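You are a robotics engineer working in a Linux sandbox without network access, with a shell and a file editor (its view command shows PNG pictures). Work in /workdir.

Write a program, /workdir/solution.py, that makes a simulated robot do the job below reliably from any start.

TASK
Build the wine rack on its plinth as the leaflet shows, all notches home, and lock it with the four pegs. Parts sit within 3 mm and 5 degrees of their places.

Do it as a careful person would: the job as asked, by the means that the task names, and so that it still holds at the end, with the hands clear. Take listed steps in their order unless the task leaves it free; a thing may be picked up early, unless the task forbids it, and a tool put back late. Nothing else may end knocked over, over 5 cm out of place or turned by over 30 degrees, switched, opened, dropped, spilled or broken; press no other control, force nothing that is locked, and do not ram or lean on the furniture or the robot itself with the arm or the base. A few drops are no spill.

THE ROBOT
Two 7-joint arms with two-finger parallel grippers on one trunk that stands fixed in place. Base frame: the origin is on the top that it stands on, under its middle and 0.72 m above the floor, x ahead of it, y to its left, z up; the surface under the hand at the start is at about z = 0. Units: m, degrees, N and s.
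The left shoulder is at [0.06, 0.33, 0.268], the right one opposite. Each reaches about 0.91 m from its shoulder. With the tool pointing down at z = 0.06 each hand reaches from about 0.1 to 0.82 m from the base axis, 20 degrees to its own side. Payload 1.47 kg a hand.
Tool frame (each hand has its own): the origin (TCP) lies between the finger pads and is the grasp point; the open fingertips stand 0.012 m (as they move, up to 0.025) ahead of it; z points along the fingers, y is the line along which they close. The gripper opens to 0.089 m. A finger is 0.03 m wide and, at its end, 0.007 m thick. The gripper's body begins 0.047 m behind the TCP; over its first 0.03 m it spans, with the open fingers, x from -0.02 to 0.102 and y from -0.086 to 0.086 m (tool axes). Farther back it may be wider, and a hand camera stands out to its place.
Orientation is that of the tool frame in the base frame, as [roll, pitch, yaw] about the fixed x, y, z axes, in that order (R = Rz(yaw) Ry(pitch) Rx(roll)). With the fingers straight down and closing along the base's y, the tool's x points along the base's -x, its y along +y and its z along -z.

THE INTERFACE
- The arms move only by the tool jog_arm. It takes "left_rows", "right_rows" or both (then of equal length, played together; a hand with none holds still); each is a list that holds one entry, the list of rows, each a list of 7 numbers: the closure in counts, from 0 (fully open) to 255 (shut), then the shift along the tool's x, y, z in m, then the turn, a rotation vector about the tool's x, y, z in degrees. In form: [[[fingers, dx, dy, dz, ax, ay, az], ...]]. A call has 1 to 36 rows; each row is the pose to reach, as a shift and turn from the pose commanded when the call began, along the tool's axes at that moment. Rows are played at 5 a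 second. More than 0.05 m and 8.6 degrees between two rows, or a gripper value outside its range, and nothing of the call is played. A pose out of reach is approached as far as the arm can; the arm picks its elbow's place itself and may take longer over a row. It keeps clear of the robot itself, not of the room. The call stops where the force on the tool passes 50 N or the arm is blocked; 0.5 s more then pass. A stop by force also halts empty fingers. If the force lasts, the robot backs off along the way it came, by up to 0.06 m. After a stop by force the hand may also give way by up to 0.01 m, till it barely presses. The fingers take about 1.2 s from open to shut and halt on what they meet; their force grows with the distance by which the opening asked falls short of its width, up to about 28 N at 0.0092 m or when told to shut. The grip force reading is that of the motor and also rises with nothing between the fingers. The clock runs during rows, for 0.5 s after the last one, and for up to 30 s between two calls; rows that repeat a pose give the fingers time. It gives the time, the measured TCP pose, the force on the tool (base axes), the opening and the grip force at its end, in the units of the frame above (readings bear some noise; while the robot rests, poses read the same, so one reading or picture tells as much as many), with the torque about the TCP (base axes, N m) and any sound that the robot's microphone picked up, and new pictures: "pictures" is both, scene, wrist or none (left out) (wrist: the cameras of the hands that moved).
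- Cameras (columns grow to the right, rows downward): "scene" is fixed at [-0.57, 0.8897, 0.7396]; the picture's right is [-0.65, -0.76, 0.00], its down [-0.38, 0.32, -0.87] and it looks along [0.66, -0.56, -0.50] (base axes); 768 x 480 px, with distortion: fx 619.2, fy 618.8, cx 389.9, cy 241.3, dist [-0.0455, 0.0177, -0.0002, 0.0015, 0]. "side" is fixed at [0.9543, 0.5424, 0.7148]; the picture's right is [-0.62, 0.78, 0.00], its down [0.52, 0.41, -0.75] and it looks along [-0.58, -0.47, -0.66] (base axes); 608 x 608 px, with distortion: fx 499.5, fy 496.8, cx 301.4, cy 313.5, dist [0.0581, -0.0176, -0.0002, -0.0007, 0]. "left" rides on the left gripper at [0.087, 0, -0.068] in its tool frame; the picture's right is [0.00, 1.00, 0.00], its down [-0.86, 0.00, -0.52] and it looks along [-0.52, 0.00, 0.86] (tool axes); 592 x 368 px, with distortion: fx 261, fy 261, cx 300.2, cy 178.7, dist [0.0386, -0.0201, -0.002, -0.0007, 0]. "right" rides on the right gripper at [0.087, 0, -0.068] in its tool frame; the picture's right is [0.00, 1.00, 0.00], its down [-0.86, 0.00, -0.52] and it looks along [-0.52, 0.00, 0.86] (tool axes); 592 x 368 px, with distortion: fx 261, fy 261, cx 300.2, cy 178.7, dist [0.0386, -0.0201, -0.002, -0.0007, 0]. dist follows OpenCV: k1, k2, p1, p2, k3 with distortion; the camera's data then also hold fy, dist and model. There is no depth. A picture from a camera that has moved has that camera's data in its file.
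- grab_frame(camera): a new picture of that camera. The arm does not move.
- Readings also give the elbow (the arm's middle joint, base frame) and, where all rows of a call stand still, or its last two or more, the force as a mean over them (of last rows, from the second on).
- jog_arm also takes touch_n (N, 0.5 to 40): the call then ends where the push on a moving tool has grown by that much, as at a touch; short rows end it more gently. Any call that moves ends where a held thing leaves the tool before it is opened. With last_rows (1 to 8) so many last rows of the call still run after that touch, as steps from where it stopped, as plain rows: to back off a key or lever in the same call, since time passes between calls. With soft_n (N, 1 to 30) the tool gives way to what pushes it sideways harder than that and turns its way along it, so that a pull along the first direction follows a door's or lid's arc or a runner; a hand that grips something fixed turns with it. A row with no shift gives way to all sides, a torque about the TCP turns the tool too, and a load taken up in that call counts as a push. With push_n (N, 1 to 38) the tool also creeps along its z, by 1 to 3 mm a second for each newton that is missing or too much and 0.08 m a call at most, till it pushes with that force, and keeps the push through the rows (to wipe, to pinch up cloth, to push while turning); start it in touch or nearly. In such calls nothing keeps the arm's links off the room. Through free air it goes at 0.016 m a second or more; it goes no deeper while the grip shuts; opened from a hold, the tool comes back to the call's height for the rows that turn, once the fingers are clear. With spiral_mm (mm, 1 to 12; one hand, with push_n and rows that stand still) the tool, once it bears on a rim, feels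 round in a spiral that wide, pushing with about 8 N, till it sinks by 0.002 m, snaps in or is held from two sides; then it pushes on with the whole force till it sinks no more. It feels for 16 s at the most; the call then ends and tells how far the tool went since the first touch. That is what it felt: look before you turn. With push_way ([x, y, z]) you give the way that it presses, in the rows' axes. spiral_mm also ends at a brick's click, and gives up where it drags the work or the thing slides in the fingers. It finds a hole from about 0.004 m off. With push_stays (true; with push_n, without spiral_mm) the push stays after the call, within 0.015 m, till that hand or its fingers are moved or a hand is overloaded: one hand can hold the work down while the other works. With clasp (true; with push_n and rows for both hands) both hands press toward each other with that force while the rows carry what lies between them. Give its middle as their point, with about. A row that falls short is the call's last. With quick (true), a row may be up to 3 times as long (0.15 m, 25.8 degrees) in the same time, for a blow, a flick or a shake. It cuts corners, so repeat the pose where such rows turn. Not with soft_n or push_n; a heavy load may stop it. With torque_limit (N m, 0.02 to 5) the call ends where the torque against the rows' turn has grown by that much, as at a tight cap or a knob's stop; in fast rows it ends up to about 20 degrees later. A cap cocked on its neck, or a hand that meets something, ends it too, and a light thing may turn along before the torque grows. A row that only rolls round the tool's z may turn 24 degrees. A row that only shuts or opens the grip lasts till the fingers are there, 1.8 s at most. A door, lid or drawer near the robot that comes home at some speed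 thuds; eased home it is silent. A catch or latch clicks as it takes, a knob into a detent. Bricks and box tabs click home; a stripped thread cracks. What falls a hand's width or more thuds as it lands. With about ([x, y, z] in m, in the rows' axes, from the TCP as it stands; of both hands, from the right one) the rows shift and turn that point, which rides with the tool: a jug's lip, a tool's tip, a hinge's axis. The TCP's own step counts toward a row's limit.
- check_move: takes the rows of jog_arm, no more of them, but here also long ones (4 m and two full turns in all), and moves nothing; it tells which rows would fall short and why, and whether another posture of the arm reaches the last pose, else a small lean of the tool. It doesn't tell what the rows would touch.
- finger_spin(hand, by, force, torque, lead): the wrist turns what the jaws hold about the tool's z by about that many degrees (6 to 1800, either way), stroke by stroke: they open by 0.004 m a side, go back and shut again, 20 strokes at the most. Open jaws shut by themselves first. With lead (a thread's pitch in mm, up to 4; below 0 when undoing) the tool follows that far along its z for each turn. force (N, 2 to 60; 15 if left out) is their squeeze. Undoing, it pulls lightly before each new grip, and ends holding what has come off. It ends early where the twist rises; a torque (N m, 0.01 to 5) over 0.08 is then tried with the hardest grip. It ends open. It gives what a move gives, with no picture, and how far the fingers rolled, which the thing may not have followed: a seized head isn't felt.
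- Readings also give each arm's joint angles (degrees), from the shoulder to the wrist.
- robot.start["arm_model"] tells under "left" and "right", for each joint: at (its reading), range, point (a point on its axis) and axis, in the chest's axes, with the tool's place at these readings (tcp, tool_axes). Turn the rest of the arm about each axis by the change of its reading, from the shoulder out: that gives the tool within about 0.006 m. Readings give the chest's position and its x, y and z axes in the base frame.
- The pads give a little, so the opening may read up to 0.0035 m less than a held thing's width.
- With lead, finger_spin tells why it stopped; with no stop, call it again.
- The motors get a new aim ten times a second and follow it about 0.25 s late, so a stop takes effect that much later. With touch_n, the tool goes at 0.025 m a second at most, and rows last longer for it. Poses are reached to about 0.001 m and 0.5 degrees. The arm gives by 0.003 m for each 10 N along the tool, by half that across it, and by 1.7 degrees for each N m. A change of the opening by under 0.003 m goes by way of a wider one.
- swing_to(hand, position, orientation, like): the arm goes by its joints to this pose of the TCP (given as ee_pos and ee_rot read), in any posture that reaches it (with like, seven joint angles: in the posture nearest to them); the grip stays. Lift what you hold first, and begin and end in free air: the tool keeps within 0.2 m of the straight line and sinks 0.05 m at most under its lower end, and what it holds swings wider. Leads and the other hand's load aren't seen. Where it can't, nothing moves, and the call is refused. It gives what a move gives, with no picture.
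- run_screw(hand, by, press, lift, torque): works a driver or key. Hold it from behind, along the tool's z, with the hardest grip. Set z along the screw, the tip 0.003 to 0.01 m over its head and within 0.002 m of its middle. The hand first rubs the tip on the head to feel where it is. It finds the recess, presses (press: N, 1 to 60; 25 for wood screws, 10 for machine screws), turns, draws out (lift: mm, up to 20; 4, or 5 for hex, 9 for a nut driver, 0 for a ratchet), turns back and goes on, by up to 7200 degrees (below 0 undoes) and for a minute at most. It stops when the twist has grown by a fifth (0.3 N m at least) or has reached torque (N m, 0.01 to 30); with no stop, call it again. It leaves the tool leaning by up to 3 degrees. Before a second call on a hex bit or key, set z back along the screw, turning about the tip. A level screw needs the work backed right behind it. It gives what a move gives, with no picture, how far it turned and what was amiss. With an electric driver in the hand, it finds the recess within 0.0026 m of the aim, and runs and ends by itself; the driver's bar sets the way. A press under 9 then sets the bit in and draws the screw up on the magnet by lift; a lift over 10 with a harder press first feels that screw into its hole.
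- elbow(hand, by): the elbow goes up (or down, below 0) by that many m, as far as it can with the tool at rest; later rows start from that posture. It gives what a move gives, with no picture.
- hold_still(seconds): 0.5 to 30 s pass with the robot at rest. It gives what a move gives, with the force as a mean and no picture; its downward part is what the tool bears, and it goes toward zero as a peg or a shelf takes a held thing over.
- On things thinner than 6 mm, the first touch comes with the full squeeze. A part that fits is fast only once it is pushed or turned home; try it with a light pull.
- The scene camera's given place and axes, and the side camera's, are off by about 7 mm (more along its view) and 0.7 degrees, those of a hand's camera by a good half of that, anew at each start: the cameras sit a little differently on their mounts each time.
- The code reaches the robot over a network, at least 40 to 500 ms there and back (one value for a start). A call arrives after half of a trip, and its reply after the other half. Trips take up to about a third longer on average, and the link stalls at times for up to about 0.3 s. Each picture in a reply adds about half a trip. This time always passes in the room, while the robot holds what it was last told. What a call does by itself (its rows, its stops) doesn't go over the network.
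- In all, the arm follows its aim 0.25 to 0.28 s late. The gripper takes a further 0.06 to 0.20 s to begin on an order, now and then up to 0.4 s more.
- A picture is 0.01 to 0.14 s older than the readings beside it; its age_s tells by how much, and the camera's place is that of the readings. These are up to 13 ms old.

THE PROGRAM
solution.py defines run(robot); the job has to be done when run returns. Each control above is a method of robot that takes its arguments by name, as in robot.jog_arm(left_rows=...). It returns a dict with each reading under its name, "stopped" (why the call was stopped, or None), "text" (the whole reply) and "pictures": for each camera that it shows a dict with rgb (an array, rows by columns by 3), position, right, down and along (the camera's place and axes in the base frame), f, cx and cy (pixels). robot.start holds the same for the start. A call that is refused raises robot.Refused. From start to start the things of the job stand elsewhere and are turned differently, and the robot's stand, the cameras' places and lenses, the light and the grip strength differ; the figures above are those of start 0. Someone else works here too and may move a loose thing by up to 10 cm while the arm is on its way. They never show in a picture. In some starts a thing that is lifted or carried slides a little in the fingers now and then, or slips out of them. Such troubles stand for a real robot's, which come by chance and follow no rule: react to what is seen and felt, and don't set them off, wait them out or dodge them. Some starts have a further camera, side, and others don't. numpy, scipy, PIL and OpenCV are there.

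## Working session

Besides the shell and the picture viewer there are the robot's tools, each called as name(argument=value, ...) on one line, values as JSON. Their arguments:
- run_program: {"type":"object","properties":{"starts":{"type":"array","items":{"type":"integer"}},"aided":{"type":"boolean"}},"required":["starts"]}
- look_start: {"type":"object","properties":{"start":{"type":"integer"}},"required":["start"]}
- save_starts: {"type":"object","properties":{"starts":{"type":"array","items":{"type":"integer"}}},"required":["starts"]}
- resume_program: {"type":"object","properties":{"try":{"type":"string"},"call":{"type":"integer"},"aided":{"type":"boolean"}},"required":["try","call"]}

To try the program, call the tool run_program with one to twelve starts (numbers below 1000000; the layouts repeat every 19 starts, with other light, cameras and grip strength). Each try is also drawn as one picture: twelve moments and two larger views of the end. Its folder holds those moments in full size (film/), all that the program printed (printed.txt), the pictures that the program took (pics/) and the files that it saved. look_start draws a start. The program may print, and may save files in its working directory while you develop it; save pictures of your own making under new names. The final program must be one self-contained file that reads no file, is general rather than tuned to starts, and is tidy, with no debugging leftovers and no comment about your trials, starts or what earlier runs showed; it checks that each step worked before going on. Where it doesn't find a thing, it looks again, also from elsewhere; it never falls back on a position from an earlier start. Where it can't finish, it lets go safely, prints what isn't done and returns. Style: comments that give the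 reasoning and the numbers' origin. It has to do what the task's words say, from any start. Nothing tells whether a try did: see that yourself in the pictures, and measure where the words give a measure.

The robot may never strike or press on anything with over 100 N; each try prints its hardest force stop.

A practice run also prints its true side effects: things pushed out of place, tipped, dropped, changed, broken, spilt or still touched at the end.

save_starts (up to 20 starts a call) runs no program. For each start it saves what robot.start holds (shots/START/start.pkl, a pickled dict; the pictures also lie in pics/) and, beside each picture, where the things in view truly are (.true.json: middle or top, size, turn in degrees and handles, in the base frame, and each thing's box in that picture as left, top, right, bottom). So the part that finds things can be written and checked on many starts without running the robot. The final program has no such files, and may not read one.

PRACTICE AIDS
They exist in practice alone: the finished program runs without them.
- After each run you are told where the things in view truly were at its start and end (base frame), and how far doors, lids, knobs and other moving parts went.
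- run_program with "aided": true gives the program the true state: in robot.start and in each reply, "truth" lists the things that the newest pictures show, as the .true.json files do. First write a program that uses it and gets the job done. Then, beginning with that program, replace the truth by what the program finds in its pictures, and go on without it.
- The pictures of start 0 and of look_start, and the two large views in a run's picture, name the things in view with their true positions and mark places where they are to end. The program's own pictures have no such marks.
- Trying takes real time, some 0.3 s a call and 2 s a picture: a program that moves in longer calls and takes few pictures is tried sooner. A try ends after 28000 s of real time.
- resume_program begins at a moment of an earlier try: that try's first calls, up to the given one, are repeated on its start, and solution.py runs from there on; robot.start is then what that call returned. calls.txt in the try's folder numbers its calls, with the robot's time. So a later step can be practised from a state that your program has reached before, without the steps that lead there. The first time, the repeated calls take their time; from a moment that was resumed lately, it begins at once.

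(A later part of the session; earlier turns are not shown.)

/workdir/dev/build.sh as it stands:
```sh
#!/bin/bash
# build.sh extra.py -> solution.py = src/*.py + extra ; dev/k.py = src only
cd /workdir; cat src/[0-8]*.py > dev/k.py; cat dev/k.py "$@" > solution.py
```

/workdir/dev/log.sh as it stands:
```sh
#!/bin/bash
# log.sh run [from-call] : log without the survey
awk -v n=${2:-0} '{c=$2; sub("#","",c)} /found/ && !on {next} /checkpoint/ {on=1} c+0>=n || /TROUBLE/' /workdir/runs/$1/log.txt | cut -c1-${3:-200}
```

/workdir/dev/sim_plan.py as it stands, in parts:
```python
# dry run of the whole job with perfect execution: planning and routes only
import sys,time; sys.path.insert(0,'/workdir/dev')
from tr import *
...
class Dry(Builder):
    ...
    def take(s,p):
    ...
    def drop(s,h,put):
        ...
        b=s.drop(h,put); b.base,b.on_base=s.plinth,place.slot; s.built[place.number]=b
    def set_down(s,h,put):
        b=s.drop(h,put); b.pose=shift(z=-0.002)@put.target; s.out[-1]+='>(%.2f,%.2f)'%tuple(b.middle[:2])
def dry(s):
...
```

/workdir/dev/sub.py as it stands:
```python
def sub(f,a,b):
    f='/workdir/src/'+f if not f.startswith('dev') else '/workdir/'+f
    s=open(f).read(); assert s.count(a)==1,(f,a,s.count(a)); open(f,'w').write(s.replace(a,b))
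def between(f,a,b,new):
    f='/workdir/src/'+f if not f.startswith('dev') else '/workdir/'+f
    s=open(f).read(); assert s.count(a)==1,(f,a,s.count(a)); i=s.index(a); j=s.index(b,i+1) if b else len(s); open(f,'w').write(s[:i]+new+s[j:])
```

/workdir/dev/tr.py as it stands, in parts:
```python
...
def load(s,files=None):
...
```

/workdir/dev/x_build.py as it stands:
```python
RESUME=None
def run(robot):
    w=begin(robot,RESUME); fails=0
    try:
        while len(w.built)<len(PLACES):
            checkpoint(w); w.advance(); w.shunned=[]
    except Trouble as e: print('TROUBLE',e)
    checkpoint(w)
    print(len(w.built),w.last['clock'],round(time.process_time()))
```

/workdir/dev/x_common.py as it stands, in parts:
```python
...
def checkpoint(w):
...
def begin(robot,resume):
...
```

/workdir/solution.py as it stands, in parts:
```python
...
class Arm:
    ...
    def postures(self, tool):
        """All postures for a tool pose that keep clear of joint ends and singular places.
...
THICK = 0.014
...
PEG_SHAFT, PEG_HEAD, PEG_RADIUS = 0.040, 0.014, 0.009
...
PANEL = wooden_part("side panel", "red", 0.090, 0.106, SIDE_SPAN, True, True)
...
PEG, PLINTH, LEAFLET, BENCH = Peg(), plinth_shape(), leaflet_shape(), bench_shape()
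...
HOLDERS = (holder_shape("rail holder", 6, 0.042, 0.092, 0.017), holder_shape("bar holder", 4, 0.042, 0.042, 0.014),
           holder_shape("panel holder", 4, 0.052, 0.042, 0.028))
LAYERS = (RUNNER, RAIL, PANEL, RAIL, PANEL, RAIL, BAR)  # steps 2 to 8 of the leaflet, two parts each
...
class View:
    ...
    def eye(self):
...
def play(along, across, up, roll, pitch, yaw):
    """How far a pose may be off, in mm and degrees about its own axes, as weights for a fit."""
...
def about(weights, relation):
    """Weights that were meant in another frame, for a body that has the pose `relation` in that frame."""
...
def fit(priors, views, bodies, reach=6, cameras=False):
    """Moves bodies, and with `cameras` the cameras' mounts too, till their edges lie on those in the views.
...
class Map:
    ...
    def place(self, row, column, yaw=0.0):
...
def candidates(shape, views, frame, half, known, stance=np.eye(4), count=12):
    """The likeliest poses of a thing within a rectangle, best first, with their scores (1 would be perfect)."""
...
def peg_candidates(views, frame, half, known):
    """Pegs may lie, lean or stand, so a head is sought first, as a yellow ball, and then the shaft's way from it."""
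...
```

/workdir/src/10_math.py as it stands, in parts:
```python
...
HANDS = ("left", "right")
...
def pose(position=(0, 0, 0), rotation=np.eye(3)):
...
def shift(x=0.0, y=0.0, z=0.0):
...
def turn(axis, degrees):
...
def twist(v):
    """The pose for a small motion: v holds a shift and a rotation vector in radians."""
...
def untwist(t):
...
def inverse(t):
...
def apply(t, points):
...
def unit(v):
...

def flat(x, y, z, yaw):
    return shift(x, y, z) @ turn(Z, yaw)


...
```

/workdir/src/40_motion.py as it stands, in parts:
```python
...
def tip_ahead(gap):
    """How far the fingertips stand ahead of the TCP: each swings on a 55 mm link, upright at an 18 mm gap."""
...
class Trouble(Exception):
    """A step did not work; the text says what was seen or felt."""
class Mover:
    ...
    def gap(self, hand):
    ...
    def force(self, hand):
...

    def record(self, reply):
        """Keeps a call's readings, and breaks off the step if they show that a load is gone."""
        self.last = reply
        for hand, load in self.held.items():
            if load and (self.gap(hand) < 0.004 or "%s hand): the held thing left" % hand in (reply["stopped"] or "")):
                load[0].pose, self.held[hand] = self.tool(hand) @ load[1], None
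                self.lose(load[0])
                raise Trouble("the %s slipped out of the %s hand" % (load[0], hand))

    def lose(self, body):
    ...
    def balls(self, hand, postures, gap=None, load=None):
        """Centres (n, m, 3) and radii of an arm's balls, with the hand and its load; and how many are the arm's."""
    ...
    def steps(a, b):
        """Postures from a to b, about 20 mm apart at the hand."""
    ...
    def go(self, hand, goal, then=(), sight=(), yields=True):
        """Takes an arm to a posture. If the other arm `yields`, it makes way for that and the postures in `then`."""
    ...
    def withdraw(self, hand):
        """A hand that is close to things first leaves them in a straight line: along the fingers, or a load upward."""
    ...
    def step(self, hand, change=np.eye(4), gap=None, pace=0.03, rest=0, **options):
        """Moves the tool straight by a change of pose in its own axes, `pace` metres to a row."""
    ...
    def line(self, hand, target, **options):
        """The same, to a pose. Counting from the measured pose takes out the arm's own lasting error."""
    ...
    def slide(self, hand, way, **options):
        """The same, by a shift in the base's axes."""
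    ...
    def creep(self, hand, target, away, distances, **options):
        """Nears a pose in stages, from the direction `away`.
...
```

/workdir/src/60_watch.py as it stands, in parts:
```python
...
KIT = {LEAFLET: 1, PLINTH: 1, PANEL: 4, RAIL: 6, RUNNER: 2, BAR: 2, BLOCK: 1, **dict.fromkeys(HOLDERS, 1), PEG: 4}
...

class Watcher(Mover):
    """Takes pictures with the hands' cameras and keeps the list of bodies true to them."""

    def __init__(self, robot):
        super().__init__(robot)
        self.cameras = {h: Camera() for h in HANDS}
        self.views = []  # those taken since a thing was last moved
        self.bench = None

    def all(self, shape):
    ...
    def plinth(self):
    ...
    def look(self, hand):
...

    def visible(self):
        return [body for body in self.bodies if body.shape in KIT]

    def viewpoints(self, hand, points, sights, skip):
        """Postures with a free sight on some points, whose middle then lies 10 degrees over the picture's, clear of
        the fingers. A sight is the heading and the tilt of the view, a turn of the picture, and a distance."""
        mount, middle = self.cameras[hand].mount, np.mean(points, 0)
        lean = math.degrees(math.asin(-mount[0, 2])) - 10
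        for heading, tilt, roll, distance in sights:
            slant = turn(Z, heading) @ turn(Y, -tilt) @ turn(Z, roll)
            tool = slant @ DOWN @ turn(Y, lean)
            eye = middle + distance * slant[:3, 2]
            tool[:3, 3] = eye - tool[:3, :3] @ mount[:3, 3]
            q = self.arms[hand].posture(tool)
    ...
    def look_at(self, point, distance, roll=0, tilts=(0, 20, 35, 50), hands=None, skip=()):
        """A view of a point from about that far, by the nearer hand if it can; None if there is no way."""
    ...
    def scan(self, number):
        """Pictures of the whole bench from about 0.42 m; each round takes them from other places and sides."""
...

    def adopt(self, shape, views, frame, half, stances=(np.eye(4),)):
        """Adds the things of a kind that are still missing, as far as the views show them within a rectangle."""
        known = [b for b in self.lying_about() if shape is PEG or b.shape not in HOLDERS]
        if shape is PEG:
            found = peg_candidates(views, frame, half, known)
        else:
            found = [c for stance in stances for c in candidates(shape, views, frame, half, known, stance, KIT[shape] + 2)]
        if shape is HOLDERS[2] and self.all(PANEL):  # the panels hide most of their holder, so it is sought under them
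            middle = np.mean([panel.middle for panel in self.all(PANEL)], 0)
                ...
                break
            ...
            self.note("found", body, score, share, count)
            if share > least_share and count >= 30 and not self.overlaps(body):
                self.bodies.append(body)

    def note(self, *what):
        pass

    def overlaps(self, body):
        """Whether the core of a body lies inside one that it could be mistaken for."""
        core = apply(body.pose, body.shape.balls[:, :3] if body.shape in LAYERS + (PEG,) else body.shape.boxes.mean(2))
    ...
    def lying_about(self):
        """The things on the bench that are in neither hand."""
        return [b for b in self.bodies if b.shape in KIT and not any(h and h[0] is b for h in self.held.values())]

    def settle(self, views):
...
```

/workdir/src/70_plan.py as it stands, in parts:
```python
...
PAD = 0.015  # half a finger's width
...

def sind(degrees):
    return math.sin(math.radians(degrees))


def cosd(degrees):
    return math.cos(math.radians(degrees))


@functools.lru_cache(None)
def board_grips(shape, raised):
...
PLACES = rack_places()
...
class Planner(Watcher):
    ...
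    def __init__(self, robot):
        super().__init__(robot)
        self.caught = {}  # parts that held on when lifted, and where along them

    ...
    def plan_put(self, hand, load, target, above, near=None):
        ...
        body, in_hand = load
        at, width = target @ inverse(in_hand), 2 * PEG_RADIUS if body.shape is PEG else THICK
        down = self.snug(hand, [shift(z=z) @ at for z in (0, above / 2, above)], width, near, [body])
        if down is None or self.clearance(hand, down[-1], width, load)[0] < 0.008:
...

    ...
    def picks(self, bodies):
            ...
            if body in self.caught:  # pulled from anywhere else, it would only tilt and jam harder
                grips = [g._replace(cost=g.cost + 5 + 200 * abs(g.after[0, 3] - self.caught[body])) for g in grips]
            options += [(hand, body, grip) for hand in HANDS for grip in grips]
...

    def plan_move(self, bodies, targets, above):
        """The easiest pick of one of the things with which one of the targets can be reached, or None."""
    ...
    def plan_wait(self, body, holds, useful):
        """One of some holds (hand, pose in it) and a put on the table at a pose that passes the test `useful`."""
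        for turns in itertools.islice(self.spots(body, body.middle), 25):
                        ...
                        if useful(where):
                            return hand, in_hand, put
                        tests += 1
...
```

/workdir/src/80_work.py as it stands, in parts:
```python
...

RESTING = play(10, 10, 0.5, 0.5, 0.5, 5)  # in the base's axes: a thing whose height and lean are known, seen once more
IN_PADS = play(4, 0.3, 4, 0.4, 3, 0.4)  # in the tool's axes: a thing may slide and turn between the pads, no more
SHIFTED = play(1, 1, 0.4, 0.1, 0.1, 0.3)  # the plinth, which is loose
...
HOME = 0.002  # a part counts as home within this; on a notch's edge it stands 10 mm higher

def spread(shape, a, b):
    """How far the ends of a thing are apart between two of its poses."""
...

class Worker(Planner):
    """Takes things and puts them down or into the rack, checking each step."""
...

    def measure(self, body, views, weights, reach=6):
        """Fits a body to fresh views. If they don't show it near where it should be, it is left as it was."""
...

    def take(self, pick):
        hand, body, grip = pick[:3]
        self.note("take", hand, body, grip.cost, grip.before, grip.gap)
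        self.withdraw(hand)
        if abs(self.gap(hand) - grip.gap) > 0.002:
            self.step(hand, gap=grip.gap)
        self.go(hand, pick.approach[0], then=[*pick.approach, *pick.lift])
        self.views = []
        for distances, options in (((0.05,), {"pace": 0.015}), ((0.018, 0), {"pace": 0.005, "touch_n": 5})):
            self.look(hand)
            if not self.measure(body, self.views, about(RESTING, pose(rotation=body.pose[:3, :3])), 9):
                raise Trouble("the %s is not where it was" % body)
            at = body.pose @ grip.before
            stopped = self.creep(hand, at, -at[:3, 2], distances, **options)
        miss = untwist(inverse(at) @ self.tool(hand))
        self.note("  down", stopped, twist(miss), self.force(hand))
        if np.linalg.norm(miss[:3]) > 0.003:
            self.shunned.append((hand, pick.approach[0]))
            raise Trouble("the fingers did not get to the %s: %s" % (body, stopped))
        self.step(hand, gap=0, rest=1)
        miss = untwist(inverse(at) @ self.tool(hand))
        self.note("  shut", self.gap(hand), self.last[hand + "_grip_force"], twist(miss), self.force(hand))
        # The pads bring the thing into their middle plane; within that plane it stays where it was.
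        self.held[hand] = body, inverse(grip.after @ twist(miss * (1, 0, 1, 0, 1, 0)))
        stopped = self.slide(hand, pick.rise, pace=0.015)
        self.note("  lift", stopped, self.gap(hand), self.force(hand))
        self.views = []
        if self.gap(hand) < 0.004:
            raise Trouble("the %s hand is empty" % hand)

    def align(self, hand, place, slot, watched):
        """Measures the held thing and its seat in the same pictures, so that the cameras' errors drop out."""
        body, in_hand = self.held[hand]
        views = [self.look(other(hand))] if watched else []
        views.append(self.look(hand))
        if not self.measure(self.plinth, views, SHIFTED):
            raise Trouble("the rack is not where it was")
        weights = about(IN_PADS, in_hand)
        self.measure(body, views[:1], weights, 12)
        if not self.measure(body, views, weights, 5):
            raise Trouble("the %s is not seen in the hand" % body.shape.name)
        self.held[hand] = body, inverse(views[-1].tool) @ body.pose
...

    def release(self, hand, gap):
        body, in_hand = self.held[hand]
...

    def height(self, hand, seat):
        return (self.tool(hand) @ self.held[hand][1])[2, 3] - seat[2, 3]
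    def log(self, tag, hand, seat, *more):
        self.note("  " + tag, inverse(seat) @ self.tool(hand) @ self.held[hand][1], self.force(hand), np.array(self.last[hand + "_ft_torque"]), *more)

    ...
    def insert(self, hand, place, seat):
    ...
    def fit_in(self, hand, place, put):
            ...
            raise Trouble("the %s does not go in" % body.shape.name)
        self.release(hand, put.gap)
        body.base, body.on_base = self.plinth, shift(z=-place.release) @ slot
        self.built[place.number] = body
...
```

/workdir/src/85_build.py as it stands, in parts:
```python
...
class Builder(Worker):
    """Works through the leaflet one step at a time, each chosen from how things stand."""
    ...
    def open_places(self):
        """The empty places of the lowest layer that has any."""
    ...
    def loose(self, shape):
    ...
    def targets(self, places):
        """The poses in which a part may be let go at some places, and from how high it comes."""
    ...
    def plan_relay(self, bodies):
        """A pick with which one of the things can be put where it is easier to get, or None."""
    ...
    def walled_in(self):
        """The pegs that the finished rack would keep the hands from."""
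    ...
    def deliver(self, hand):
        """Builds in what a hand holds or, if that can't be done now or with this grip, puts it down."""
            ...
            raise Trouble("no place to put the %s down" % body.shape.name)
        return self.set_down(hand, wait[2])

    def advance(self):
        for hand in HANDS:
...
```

```bash
cd /workdir; dev/log.sh 015_start4 | tail -22; cat runs/017_start4/log.txt | cut -c1-220; cat dev/x_exp.py; cat runs/016_start8/log.txt | cut -c1-200 | tail -20
```

```text
 649.0 #298   watched True [   3.8   28.6   -0.2   93.2   70.5  106.7 -126.1]
 649.0 #300   measure plinth 0.684 963 0.616 (0.4 0.4 -0.3 | -0.06 0.03 -0.11)
 649.0 #300   measure rail 0.744 192 0.712 (0.4 -0.0 -0.5 | -0.27 -0.03 0.03)
 649.0 #300   measure rail 0.713 224 0.682 (0.1 -0.3 -0.0 | -0.30 0.01 -0.02)
 649.0 #300   in hand (45.4 -0.0 36.5 | 180.00 0.15 180.00) (44.9 -0.3 37.1 | 179.42 0.16 180.00)
 649.0 #300   measure side panel 0.742 110 0.729 (0.0 0.1 0.0 | -0.21 -0.06 0.14)
 649.0 #300   measure side panel 0.698 187 0.679 (0.0 -0.1 -0.1 | 0.06 -0.04 -0.05)
 655.3 #303   creep (0.6 0.9 24.3 | 0.37 -0.41 0.05) [-0.3 -0.3 -0.5] [ 0.   -0.04  0.  ]
 659.5 #304   sink (0.6 -0.1 -0.2 | -0.03 -0.11 0.05) [ 0.  -0.7  0.7] [-0.06 -0.06 -0.07] True
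 663.0 #308   measure plinth 0.707 1217 0.631 (-0.1 0.1 -0.1 | 0.00 -0.01 0.07)
 663.0 #308   measure rail 0.777 275 0.722 (-0.2 -0.3 -0.2 | -0.34 0.04 0.02)
 663.0 #308 == checkpoint 11 cpu 92
 663.0 #308 take right rail at (0.203, 0.284, 0.029) 2.409 (-44.5 0.0 36.1 | 180.00 0.00 0.00) 0.030
 674.0 #312   measure rail 0.794 90 0.703 (-0.2 0.2 -0.1 | -0.45 -0.14 -0.04)
 676.1 #314   measure rail 0.802 170 0.721 (0.1 -0.3 -0.1 | -0.48 0.00 0.02)
 681.2 #316   down None (-0.2 -0.2 -0.4 | -0.19 0.16 0.04) [0. 1. 0.]
 683.2 #317   shut 0.014 23.200 (-0.1 0.7 -1.0 | -0.29 0.16 0.14) [ 1.2 -0.2  2.5]
 684.8 #318   lift None 0.014 [  2.3   3.7 -17.2]
 684.8 #318 == checkpoint 11 cpu 94
 684.8 #318 fit right rail (-0.0 65.0 238.0 | 0.00 0.00 180.00) [  34.0776   19.5104    0.       76.1456    0.0204   84.514  -117.731 ]
       TROUBLE the right arm's swing stopped: stopped (right hand): the held thing left the tool; the commanded pose is now the measured one
 688.2 #319 == checkpoint 11 cpu 95
 129.4 #44 take left rail at (0.203, 0.284, 0.029) 9.655 (135.2 -0.0 40.0 | 180.00 -24.00 180.00) 0.030
 134.0 #48   measure rail 0.797 73 0.659 (-0.1 -0.2 -0.1 | -0.25 0.03 0.03)
 136.2 #50   measure rail 0.785 146 0.684 (-0.1 -0.0 -0.1 | -0.39 -0.06 -0.02)
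 141.1 #52   down None (-0.6 -0.2 -0.4 | -0.02 0.14 -0.30) [ 0.9  0.4 -0.4]
 143.2 #53   shut 0.014 22.300 (-0.7 -0.7 -0.4 | 0.02 0.04 0.07) [ 2.8 -0.1  0.1]
 144.3 #54   lift None 0.014 [ 4.1 -1.  -0.2]
 185.3 #74   measure rail 0.349 44 0.226 (2.5 -2.5 -0.0 | 0.16 0.96 1.16)
RESUME=('015_start4',44)
def run(robot):
    w=begin(robot,RESUME); np.set_printoptions(precision=2,suppress=True,linewidth=200)
    b=min(w.all(RAIL),key=lambda b:b.middle[0])
    pick=next(p for p in (w.plan_pick(h,b,g) for h,_,g in w.picks([b]) if g.after[0,3]>0.12) if p)
    w.take(pick._replace(rise=0.0005*Z)); h=pick.hand; T0=w.tool(h)
    for i in range(14):
        st=w.step(h,pose(w.tool(h)[:3,:3].T@Z*0.003),pace=0.001,rest=2)
        print(i,st,(w.tool(h)-T0)[:3,3]*1000,w.force(h),w.last[h+'_ft_torque'],w.gap(h),w.last.get('sound'))
        if abs(w.force(h)).max()>40 or st: break
    vs=[w.look_at(apply(b.pose,(0.05,0,0.02)),0.3,hands=['right'],tilts=(50,35),skip=[b]),w.look(h)]
    w.measure(b,vs,play(5,3,5,2,8,2),12); print(desc(b.pose))
```

```bash
cd /workdir; cat > /tmp/e.py <<'EOF'
import sys; sys.path.insert(0,'/workdir/dev')
from sub import *
between('80_work.py','def spread(shape, a, b):','class Worker(Planner):','')
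between('80_work.py','    def measure(self, body, views, weights, reach=6):','    def align(self, hand, place, slot, watched):','''    def take(self, pick):
        """Comes down on a thing in stages, looking at it before each, and lifts it."""
        hand, body, grip = pick[:3]
        self.note("take", hand, body, grip.cost, grip.before, grip.gap)
        self.withdraw(hand)
        if abs(self.gap(hand) - grip.gap) > 0.002:
            self.step(hand, gap=grip.gap)
        self.go(hand, pick.approach[0], then=[*pick.approach, *pick.lift])
        self.views = []
        for distances, options in (((0.05,), {"pace": 0.015}), ((0.018, 0), {"pace": 0.005, "touch_n": 5})):
            self.look(hand)
            if not self.measure(body, self.views, resting(body), 9):
                self.lose(body)
                raise Trouble("the %s is not where it was" % body)
            at = body.pose @ grip.before
            stopped = self.creep(hand, at, -at[:3, 2], distances, **options)
        miss = untwist(inverse(at) @ self.tool(hand))
        self.note("  down", stopped, twist(miss), self.force(hand))
        if np.linalg.norm(miss[:3]) > 0.003:
            self.shunned.append((hand, pick.approach[0]))
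            self.lose(body)
            raise Trouble("the fingers did not get to the %s: %s" % (body, stopped))
        self.step(hand, gap=0, rest=1)
        miss = untwist(inverse(at) @ self.tool(hand))
        self.note("  shut", self.gap(hand), self.last[hand + "_grip_force"], twist(miss), self.force(hand))
        if not -0.005 < self.gap(hand) - grip_width(body.shape) < 0.005:
            self.step(hand, gap=grip.gap, rest=1)
            self.lose(body)
            raise Trouble("the fingers did not shut on the %s" % body)
        # The pads bring the thing into their middle plane; within that plane it stays where it was.
        self.held[hand] = body, inverse(grip.after @ twist(miss * (1, 0, 1, 0, 1, 0)))
        self.views = []
        self.lift(pick)

    def lift(self, pick):
        """Lifts by feel. No part weighs over 2 N, so more pull or a strong torque means that it is caught on something.

        It is then put back, to be pulled off from right over the catch. A notch that sits on a holder's lug takes 14 N."""
        hand, body, start = pick.hand, pick.body, self.tool(pick.hand)
        freeing = self.caught.pop(body, None) is not None
        for rise in (0.012 * unit(pick.rise), pick.rise):
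            stopped = self.line(hand, shift(*rise) @ start, pace=0.005, touch_n=22 if freeing else 7)
            tipping = self.torque(hand) @ body.pose[:3, 1]
            self.note("  lift", stopped, self.gap(hand), self.force(hand), tipping)
            if not freeing and abs(tipping) > 0.35 or stopped and self.force(hand)[2] < -4:
                break
        else:
            return
        self.line(hand, start, pace=0.005, touch_n=25)
        self.release(hand, pick.grip.gap)
        self.lose(body)
        self.caught[body] = np.sign(tipping) * body.shape.high[0]
        raise Trouble("the %s is caught on something" % body)

''')
between('80_work.py','    def release(self, hand, gap):','    def height(self, hand, seat):','''    def release(self, hand, gap, leave=True):
        body, in_hand = self.held[hand]
        body.pose, self.held[hand], self.views = self.tool(hand) @ in_hand, None, []
        self.step(hand, gap=gap, rest=1)
        if leave:
            self.step(hand, shift(z=-0.06), pace=0.015)

''')
sub('80_work.py','''        if not self.measure(self.plinth, views, SHIFTED):
            raise Trouble("the rack is not where it was")
''','''        if not self.measure(self.plinth, views, SHIFTED):
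            self.lose(self.plinth)
            raise Trouble("the rack is not where it was")
''')
between('80_work.py','        self.release(hand, put.gap)\n        body.base, body.on_base',None,'''        self.release(hand, put.gap, leave=body.shape is not PEG)
        body.base, body.on_base = self.plinth, shift(z=-place.release) @ slot
        self.built[place.number] = body
        if body.shape is PEG:
            self.press(hand, body)
        views = [self.look(h) for h in HANDS if watched or h == hand]
        self.measure(self.plinth, views, SHIFTED)
        self.check(place.number, views)

    def press(self, hand, peg):
        """Pushes a peg home with the lower edge of the shut fingers, 3 mm past the middle of its head."""
        tool = self.tool(hand)
        edge = np.array([-math.copysign(PAD, tool[2, 0]), 0, tip_ahead(0)])
        over = apply(peg.pose, PEG_HEAD * Z) + 0.003 * tool[:3, 2] * (1, 1, 0)
        at = pose(over - tool[:3, :3] @ edge, tool[:3, :3])
        clear = at[2, 3] - tool[2, 3] + 0.022  # over the head, should it have stayed where it was let go
        self.slide(hand, clear * Z, pace=0.01)
        self.line(hand, shift(z=0.022) @ at, gap=0, pace=0.002, rest=2)
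        stopped = self.line(hand, shift(z=-0.006) @ at, pace=0.002, touch_n=10)
        self.note("  press", stopped, inverse(at) @ self.tool(hand), (self.tool(hand) - at)[2, 3], self.force(hand), self.last["text"][-300:].replace("\\n", " | "))
        self.slide(hand, 0.02 * Z, pace=0.01)
        self.step(hand, shift(z=-0.05), gap=0.03, pace=0.015)

    def check(self, number, views):
        """Makes sure that a built part is home at both ends. If it isn't, it counts as loose again."""
        body = self.built[number]
        planned = body.pose
        seen = self.measure(body, views, play(2, 2, 8, 2, 3, 1), 12)
        ends = apply(inverse(planned) @ body.pose, np.outer((-1, 1), body.shape.high * X))
        if seen and abs(ends[:, 2]).max() < HOME + 0.0005:
            body.pose = planned
            return
        body.base, body.pose = None, body.pose
        del self.built[number]
        if not seen:
            self.lose(body)
        raise Trouble("the %s is not home" % body)

    def set_down(self, hand, where, put):
        """Lowers what the hand holds to rest at `where`, by feel, and looks at how it came to rest."""
        body = self.held[hand][0]
        self.note("set down", hand, body.shape.name, put.target)
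        self.go(hand, put.postures[0], then=put.postures)
        at = put.target @ inverse(self.held[hand][1])
        stopped = self.creep(hand, at, Z, (0.02, -0.002), pace=0.004, touch_n=3)
        self.log("down", hand, put.target, stopped)
        self.release(hand, put.gap)
        body.pose = where
        if not self.measure(body, [self.look(hand)], resting(body), 12):
            self.lose(body)
            raise Trouble("the %s is not where it was put" % body)
''')
sub('80_work.py','''RESTING = play(10, 10, 0.5, 0.5, 0.5, 5)  # in the base's axes: a thing whose height and lean are known, seen once more
''','')
sub('80_work.py','np.array(self.last[hand + "_ft_torque"])','self.torque(hand)')
sub('40_motion.py','''    def record(self, reply):''','''    def torque(self, hand):
        return np.array(self.last[hand + "_ft_torque"], float)

    def record(self, reply):''')
sub('60_watch.py','''class Watcher(Mover):''','''def resting(body):
    """Weights for seeing once more a thing whose height and lean are known."""
    return about(play(10, 10, 0.5, 0.5, 0.5, 5), pose(rotation=body.pose[:3, :3]))


def stances(shape):
    """The ways in which a thing can rest on the table: a board on either edge or either face."""
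    if shape not in LAYERS:
        return [np.eye(4)]
    return [np.eye(4), shift(z=THICK / 2) @ turn(X, 90), shift(z=shape.high[2]) @ turn(X, 180)][:2 if shape is PANEL else 3]


class Watcher(Mover):''')
sub('60_watch.py','''    def visible(self):
        return [body for body in self.bodies if body.shape in KIT]
''','''    def visible(self):
        return [body for body in self.bodies if body.shape in KIT]

    def measure(self, body, views, weights, reach=6):
        """Fits a body to fresh views. If they don't show it near where it should be, it is left as it was."""
        before = body.pose
        match = fit({body: (before, weights)}, views, self.visible(), reach)[body]
        self.note("  measure", body.shape.name, *match, inverse(before) @ body.pose)
        seen = match.share > 0.42 and match.weakest > 0.25 and match.count >= 15  # a good fit has 0.6 and 0.45
        if not seen:
            body.pose = before
        return seen
''')
between('60_watch.py','    def adopt(self, shape, views, frame, half','        if shape is HOLDERS[2] and','''    def adopt(self, shape, views, frame, half):
        """Adds the things of a kind that are still missing, as far as the views show them within a rectangle."""
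        known = [b for b in self.lying_about() if shape is PEG or b.shape not in HOLDERS]
        lost = [b for b in self.lost if b.shape is shape]
        if shape is PEG:
            found = peg_candidates(views, frame, half, known)
        else:
            found = [c for stance in stances(shape)[:3 if lost else 1]
                     for c in candidates(shape, views, frame, half, known, stance, KIT[shape] + 2)]
''')
sub('60_watch.py','''            if share > least_share and count >= 30 and not self.overlaps(body):
                self.bodies.append(body)
''','''            if share > least_share and count >= 30 and not self.overlaps(body):
                if lost:  # it stays the same body, with what is built on it and what is known of it
                    found_again = min(lost, key=lambda b: np.linalg.norm(b.middle - body.middle))
                    found_again.pose, body = body.pose, found_again
                    lost.remove(body)
                    self.lost.remove(body)
                self.bodies.append(body)
''')
sub('60_watch.py','''        return [b for b in self.bodies if b.shape in KIT and not any(h and h[0] is b for h in self.held.values())]
''','''        held = [load[0] for load in self.held.values() if load]
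        return [b for b in self.visible() if b not in held and b.base not in self.lost]
''')
open('/workdir/src/60_watch.py','a').write('''
    # ---- things that are not where they were

    def review(self):
        """Fits the loose things to the latest views, and gives up as lost those that should show there and don't."""
        for body in self.lying_about():
            if body.base is None and body.shape in LAYERS + (PLINTH, PEG):
                before = body.pose
                share, count, weakest = fit({body: (before, resting(body))}, self.views, self.visible(), 4)[body]
                self.note("  review", body, share, count, weakest, inverse(before) @ body.pose)
                if count < 60:
                    body.pose = before
                elif share < 0.4 or weakest < 0.2:
                    body.pose = before
                    self.lose(body)

    def search(self):
        """Looks for the lost things: from three sides around where the first was last known, then all over the bench."""
        centre, self.views = self.lost[0].middle * (1, 1, 0), []
        for number in range(4):
            if number:
                self.scan(number - 1)
            else:
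                for angle in (0, 120, 240):
                    self.look_at(centre + 0.08 * np.array([cosd(angle), sind(angle), 0]), 0.36, angle / 2 - 60)
            self.review()
            for shape in KIT:
                if any(body.shape is shape for body in self.lost):
                    self.adopt(shape, self.views, *((self.bench.pose, (0.65, 0.39)) if number else (shift(*centre), (0.22, 0.22))))
            if not self.lost:
                return
        raise Trouble("not found again: " + ", ".join(body.shape.name for body in self.lost))
''')
between('70_plan.py','def sind(degrees):','@functools.lru_cache(None)','''def grip_width(shape):
    return 2 * PEG_RADIUS if shape is PEG else THICK


''')
sub('10_math.py','''def flat(x, y, z, yaw):''','''def sind(degrees):
    return math.sin(math.radians(degrees))


def cosd(degrees):
    return math.cos(math.radians(degrees))


def flat(x, y, z, yaw):''')
sub('70_plan.py','''2 * PEG_RADIUS if body.shape is PEG else THICK
''','''grip_width(body.shape)
''')
sub('70_plan.py','''        """One of some holds (hand, pose in it) and a put on the table at a pose that passes the test `useful`."""''','''        """One of some holds (hand, pose in it), a pose on the table that passes the test `useful`, and the put there."""''')
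sub('70_plan.py','return hand, in_hand, put','return hand, in_hand, where, put')
sub('85_build.py','return self.set_down(hand, wait[2])','return self.set_down(hand, *wait[2:])')
between('85_build.py','    def advance(self):',None,'''    def on_rack(self):
        """The loose things that lie on the plinth or on what is built on it."""
        local = {body: apply(inverse(self.plinth.pose) @ body.pose, body.shape.balls[:, :3])
                 for shape in {*LAYERS, PEG} for body in self.loose(shape)}
        return [body for body, points in local.items() if (abs(points[:, :2]) < PLINTH.high[:2]).all(1).any()]

    def advance(self):
        """Does the next thing that needs doing."""
        if self.lost:
            return self.search()
        for hand in HANDS:
            if self.held[hand]:
                return self.deliver(hand)
        places = self.open_places()
        due, in_the_way = self.loose(places[0].shape), self.on_rack()
        pick = self.plan_move([body for body in due if body in in_the_way], *self.targets(places))
        pick = pick or self.plan_relay(in_the_way) or places[0].shape is not PEG and self.plan_relay(self.walled_in())
        pick = pick or self.plan_move(due, *self.targets(places)) or self.plan_relay(due)
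        if not pick:
            self.shunned = []
            raise Trouble("no way to bring a %s to its place" % places[0].shape.name)
        return self.take(pick)

    def build(self):
        """Goes on till all is built, or till one part has met with 6 setbacks or taken 30 steps."""
        most = steps = setbacks = 0
        while len(self.built) < len(PLACES):
            try:
                self.advance()
            except Trouble as trouble:
                setbacks += 1
                if setbacks >= 6:
                    raise
                print("Setback:", trouble)
            steps += 1
            if len(self.built) > most:
                most, steps, setbacks, self.shunned = len(self.built), 0, 0, []
            if steps >= 30:
                raise Trouble("no headway")
''')
sub('dev/sim_plan.py','''    def set_down(s,h,put):
        b=s.drop(h,put); b.pose=shift(z=-0.002)@put.target;''','''    def set_down(s,h,where,put):
        b=s.drop(h,put); b.pose=where;''')
open('/workdir/dev/x_build.py','w').write('''RESUME=None
_advance=Builder.advance
def advance(self):
    checkpoint(self); return _advance(self)
Builder.advance=advance
def run(robot):
    w=begin(robot,RESUME)
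    try: w.build()
    except Trouble as e: print('GAVE UP',e)
    checkpoint(w)
    print(len(w.built),w.last['clock'],round(time.process_time()))
''')
EOF
python3 /tmp/e.py && dev/build.sh dev/x_common.py dev/x_build.py && python3 -m pyflakes solution.py 2>&1 | head; timeout 300 python3 dev/sim_plan.py 5
```

```text
python3.13: No module named pyflakes
5 18 29s Ul2/29,57 Ur4/28,33 Rl2/30,46 Rl2/29,35 Pr1/29,35 Pl1/30,46 Rl2/29,35 Rl2/29,35 Pl1/29,35 Pl1/29,35 Rl2/30,46 Rl2/29,35 Bl1/29,35 Bl2/29,35 gl1/30,38 gr4/40,73 gl4/30,38 gl15/30,44
```

```bash
cd /workdir; cat runs/015_start*/log.txt | grep measure | awk '{n=NF; for(i=1;i<=NF;i++) if($i ~ /^\(/){k=i;break}; name=$4; print name, $(k-3), $(k-2), $(k-1)}' | awk '$2<0.52||$3<25||$4<0.38' | sort | uniq -c | head -50; dev/log.sh 015_start11 | tail -52
```

```text
      1 (1.6 202.8 #79 down
      1 peg 0.000 0 0.500
      1 peg 0.048 37 0.068
      1 peg 0.126 19 0.123
      1 peg 0.374 23 0.334
      1 peg 0.381 22 0.342
      1 peg 0.488 51 0.422
      1 peg 0.581 22 0.555
      1 peg 0.712 9 0.566
      1 peg 0.732 17 0.607
      1 peg 0.745 17 0.647
      1 runner 0.000 0 0.500
      1 runner 0.162 5 0.242
      1 runner 0.585 14 0.521
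      1 runner 0.614 20 0.566
      1 runner 0.632 24 0.540
      1 runner 0.646 22 0.576
      1 runner 0.736 11 0.634
      1 runner 0.744 9 0.633
      1 side 0.586 24 0.346
      1 side 0.697 18 0.545
      1 top 0.590 40 0.317
 767.6 #414 take right peg at (0.548, -0.009, 0.007) 0.077 (-3.2 -18.2 8.4 | -180.00 -82.46 80.00) 0.034
 775.9 #418   measure peg 0.634 47 0.463 (0.3 0.2 1.1 | 0.04 -0.03 0.00)
 777.5 #420   measure peg 0.664 94 0.489 (0.1 0.3 -0.5 | 0.12 0.12 -0.01)
 781.6 #422   down None (0.1 -1.4 -0.8 | -0.01 -0.04 0.12) [-0.3 -0.4  0. ]
 783.4 #423   shut 0.017 27.700 (0.3 -1.5 -1.0 | -0.01 -0.04 0.12) [ 0.5 -0.2  1.2]
 785.1 #424   lift None 0.017 [ 1.1 -0.2 -0.1]
 785.1 #424 == checkpoint 14 cpu 115
 785.1 #424 fit right peg (-148.0 65.1 311.0 | 0.00 0.00 150.00) [ 25.4794  19.5396   0.     115.2138 -45.3309 -45.6531  30.389 ]
 798.8 #428   watched True [ 24.2 -50.4   2.1 158.7 -56.1  15.9 142.7]
 798.8 #430   measure plinth 0.695 737 0.603 (0.0 -0.3 0.4 | -0.03 -0.03 0.03)
 798.8 #430   measure peg 0.745 17 0.647 (-0.1 -0.7 0.6 | -0.36 0.06 -0.00)
 798.8 #430   measure peg 0.664 46 0.625 (0.3 0.2 -0.3 | -0.24 -0.16 -0.12)
 798.8 #430   in hand (-6.2 -0.0 20.4 | 97.69 -9.91 88.67) (-5.9 0.3 19.9 | 97.11 -9.78 88.58)
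 798.8 #430   measure top bar 0.761 114 0.729 (0.3 -0.2 -0.2 | 0.06 0.00 -0.06)
 803.8 #433   creep (-0.1 -0.1 25.5 | 0.10 0.08 -0.25) [0.3 0.2 0.3] [-0.02  0.01 -0.01]
 807.7 #434   sink (0.2 -0.4 -4.7 | 0.02 0.15 -0.26) [-0.6  0.1 -0.5] [-0.01  0.01 -0.04] False
 811.0 #438   measure plinth 0.675 1071 0.595 (0.1 -0.0 -0.1 | -0.03 -0.03 0.02)
 811.0 #438   measure peg 0.737 46 0.700 (-0.1 -0.2 0.1 | -0.03 0.92 0.01)
 811.0 #438 == checkpoint 15 cpu 118
 811.0 #438 take right peg at (0.625, -0.010, 0.007) 0.077 (-0.0 -18.5 7.4 | 180.00 -85.79 89.94) 0.034
 820.9 #442   measure peg 0.659 49 0.574 (0.5 0.0 -0.8 | 0.15 0.50 -0.04)
 822.5 #444   measure peg 0.657 96 0.523 (0.1 0.2 -0.5 | 0.27 0.10 -0.01)
 826.7 #446   down None (0.4 0.3 0.2 | 0.10 -0.12 -0.11) [0.6 0.5 0.3]
 828.5 #447   shut 0.018 28.100 (0.5 0.3 0.1 | 0.10 -0.12 -0.11) [-1.2  0.4 -0.1]
 830.0 #448   lift None 0.018 [ 0.   0.5 -0.4]
 830.0 #448 == checkpoint 15 cpu 120
 830.0 #448 fit right peg (148.0 65.1 311.0 | 0.00 0.00 -120.00) [  29.054    23.1811    0.       93.3496   66.7734  120.4183 -124.2384]
 846.4 #452   watched True [ -16.9    1.1   -6.6  124.9   52.3  121.1 -139.9]
 846.4 #454   measure plinth 0.658 530 0.598 (0.1 0.1 0.0 | 0.01 0.01 0.12)
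 846.4 #454   measure peg 0.000 0 0.500 (0.0 0.0 0.0 | 0.00 0.00 0.00)
 846.4 #454   measure peg 0.705 30 0.630 (0.4 1.5 -2.3 | 1.80 -0.30 -0.16)
 846.4 #454   in hand (-6.5 0.0 19.0 | 94.34 -0.06 90.00) (-8.7 0.4 20.7 | 96.14 0.13 89.71)
 846.4 #454   measure top bar 0.719 102 0.600 (0.2 -0.1 -0.1 | 0.11 0.01 0.11)
 851.0 #457   creep (-0.1 -0.2 26.1 | 0.02 0.02 -0.19) [-0.3  0.2  0.7] [ 0.01  0.   -0.04]
 854.9 #458   sink (0.1 0.6 -5.0 | 0.02 0.02 -0.29) [-0.1  0.8  0.7] [0.01 0.01 0.01] False
 857.9 #462   measure plinth 0.649 791 0.610 (0.0 -0.0 0.1 | 0.00 -0.06 -0.05)
 857.9 #462   measure peg 0.751 31 0.667 (-0.3 0.1 0.3 | -0.32 -0.21 0.01)
 857.9 #462 == checkpoint 16 cpu 123
 857.9 #462 take right peg at (0.431, -0.018, 0.007) 0.077 (-1.6 -18.4 8.5 | 180.00 -82.41 84.99) 0.034
 866.5 #465   measure peg 0.630 47 0.502 (0.2 0.2 0.0 | 0.20 1.08 -0.14)
 868.3 #467   measure peg 0.662 94 0.584 (0.1 0.3 -0.2 | 0.14 0.06 -0.01)
 872.5 #469   down None (0.4 -1.4 -0.3 | 0.10 0.05 -0.06) [0.  0.2 0.3]
 874.2 #470   shut 0.018 27.900 (0.1 -0.4 -0.4 | 0.10 0.05 -0.06) [ 0.7 -0.7  0.2]
 875.9 #471   lift None 0.018 [-0.8 -1.  -0.2]
 875.9 #471 == checkpoint 16 cpu 125
 875.9 #471 fit right peg (148.0 -64.9 311.0 | 0.00 0.00 -120.00) [  40.8601   30.1113    0.       82.172    74.5672  105.8588 -115.6133]
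 887.4 #475   watched True [ -34.8   15.3   -0.2  106.    38.2  134.6 -148.1]
 887.4 #477   measure plinth 0.641 817 0.572 (-0.1 0.9 -0.2 | 0.06 0.04 0.00)
 887.4 #477   measure peg 0.126 19 0.123 (0.5 6.0 -0.9 | 0.91 -0.08 -0.00)
 887.4 #477   measure peg 0.712 9 0.566 (0.1 -1.4 -0.7 | -0.59 -0.11 -0.08)
       TROUBLE the peg is not seen in the hand
 887.4 #477 == checkpoint 16 cpu 127
```

```bash
cd /workdir; cat > /tmp/e.py <<'EOF'
import sys; sys.path.insert(0,'/workdir/dev')
from sub import *
sub('80_work.py','self.caught[body] = np.sign(tipping) * body.shape.high[0]','self.caught[body] = apply(body.pose, np.sign(tipping) * body.shape.high[0] * X)')
sub('70_plan.py','''                grips = [g._replace(cost=g.cost + 5 + 200 * abs(g.after[0, 3] - self.caught[body])) for g in grips]''',
'''                end = apply(inverse(body.pose), self.caught[body])[0]
                grips = [grip._replace(cost=grip.cost + 200 * abs(grip.after[0, 3] - end)) for grip in grips]''')
sub('70_plan.py','and where along them','and the end by which they did')
sub('80_work.py','''        if body.shape is PEG:
            self.press(hand, body)
        views = [self.look(h) for h in HANDS if watched or h == hand]
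        self.measure(self.plinth, views, SHIFTED)
        self.check(place.number, views)
''','''        felt = body.shape is PEG and self.press(hand, body)
        views = [self.look(h) for h in HANDS if watched or h == hand]
        self.measure(self.plinth, views, SHIFTED)
        if not felt:
            self.check(place.number, views)
        else:
            before = body.pose; self.measure(body, views, play(2, 2, 8, 2, 3, 1), 12); body.pose = before
''')
sub('80_work.py','''        self.slide(hand, 0.02 * Z, pace=0.01)
        self.step(hand, shift(z=-0.05), gap=0.03, pace=0.015)
''','''        home = bool(stopped) and abs(self.tool(hand)[2, 3] - at[2, 3]) < 0.004
        self.slide(hand, 0.02 * Z, pace=0.01)
        self.step(hand, shift(z=-0.05), gap=0.03, pace=0.015)
        return home
''')
sub('80_work.py','''3 mm past the middle of its head."""''','''3 mm past the middle of its head.

        Returns whether they met it at the right height."""''')
sub('80_work.py','''        if not self.measure(body, views, weights, 5):
''','''        if not self.measure(body, views, weights, 5) and body.shape is not PEG:  # the fingers may hide most of a peg
''')
EOF
python3 /tmp/e.py && dev/build.sh dev/x_common.py dev/x_build.py && python3 -c "import ast;ast.parse(open('solution.py').read())"
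```

```text
(no output)
```

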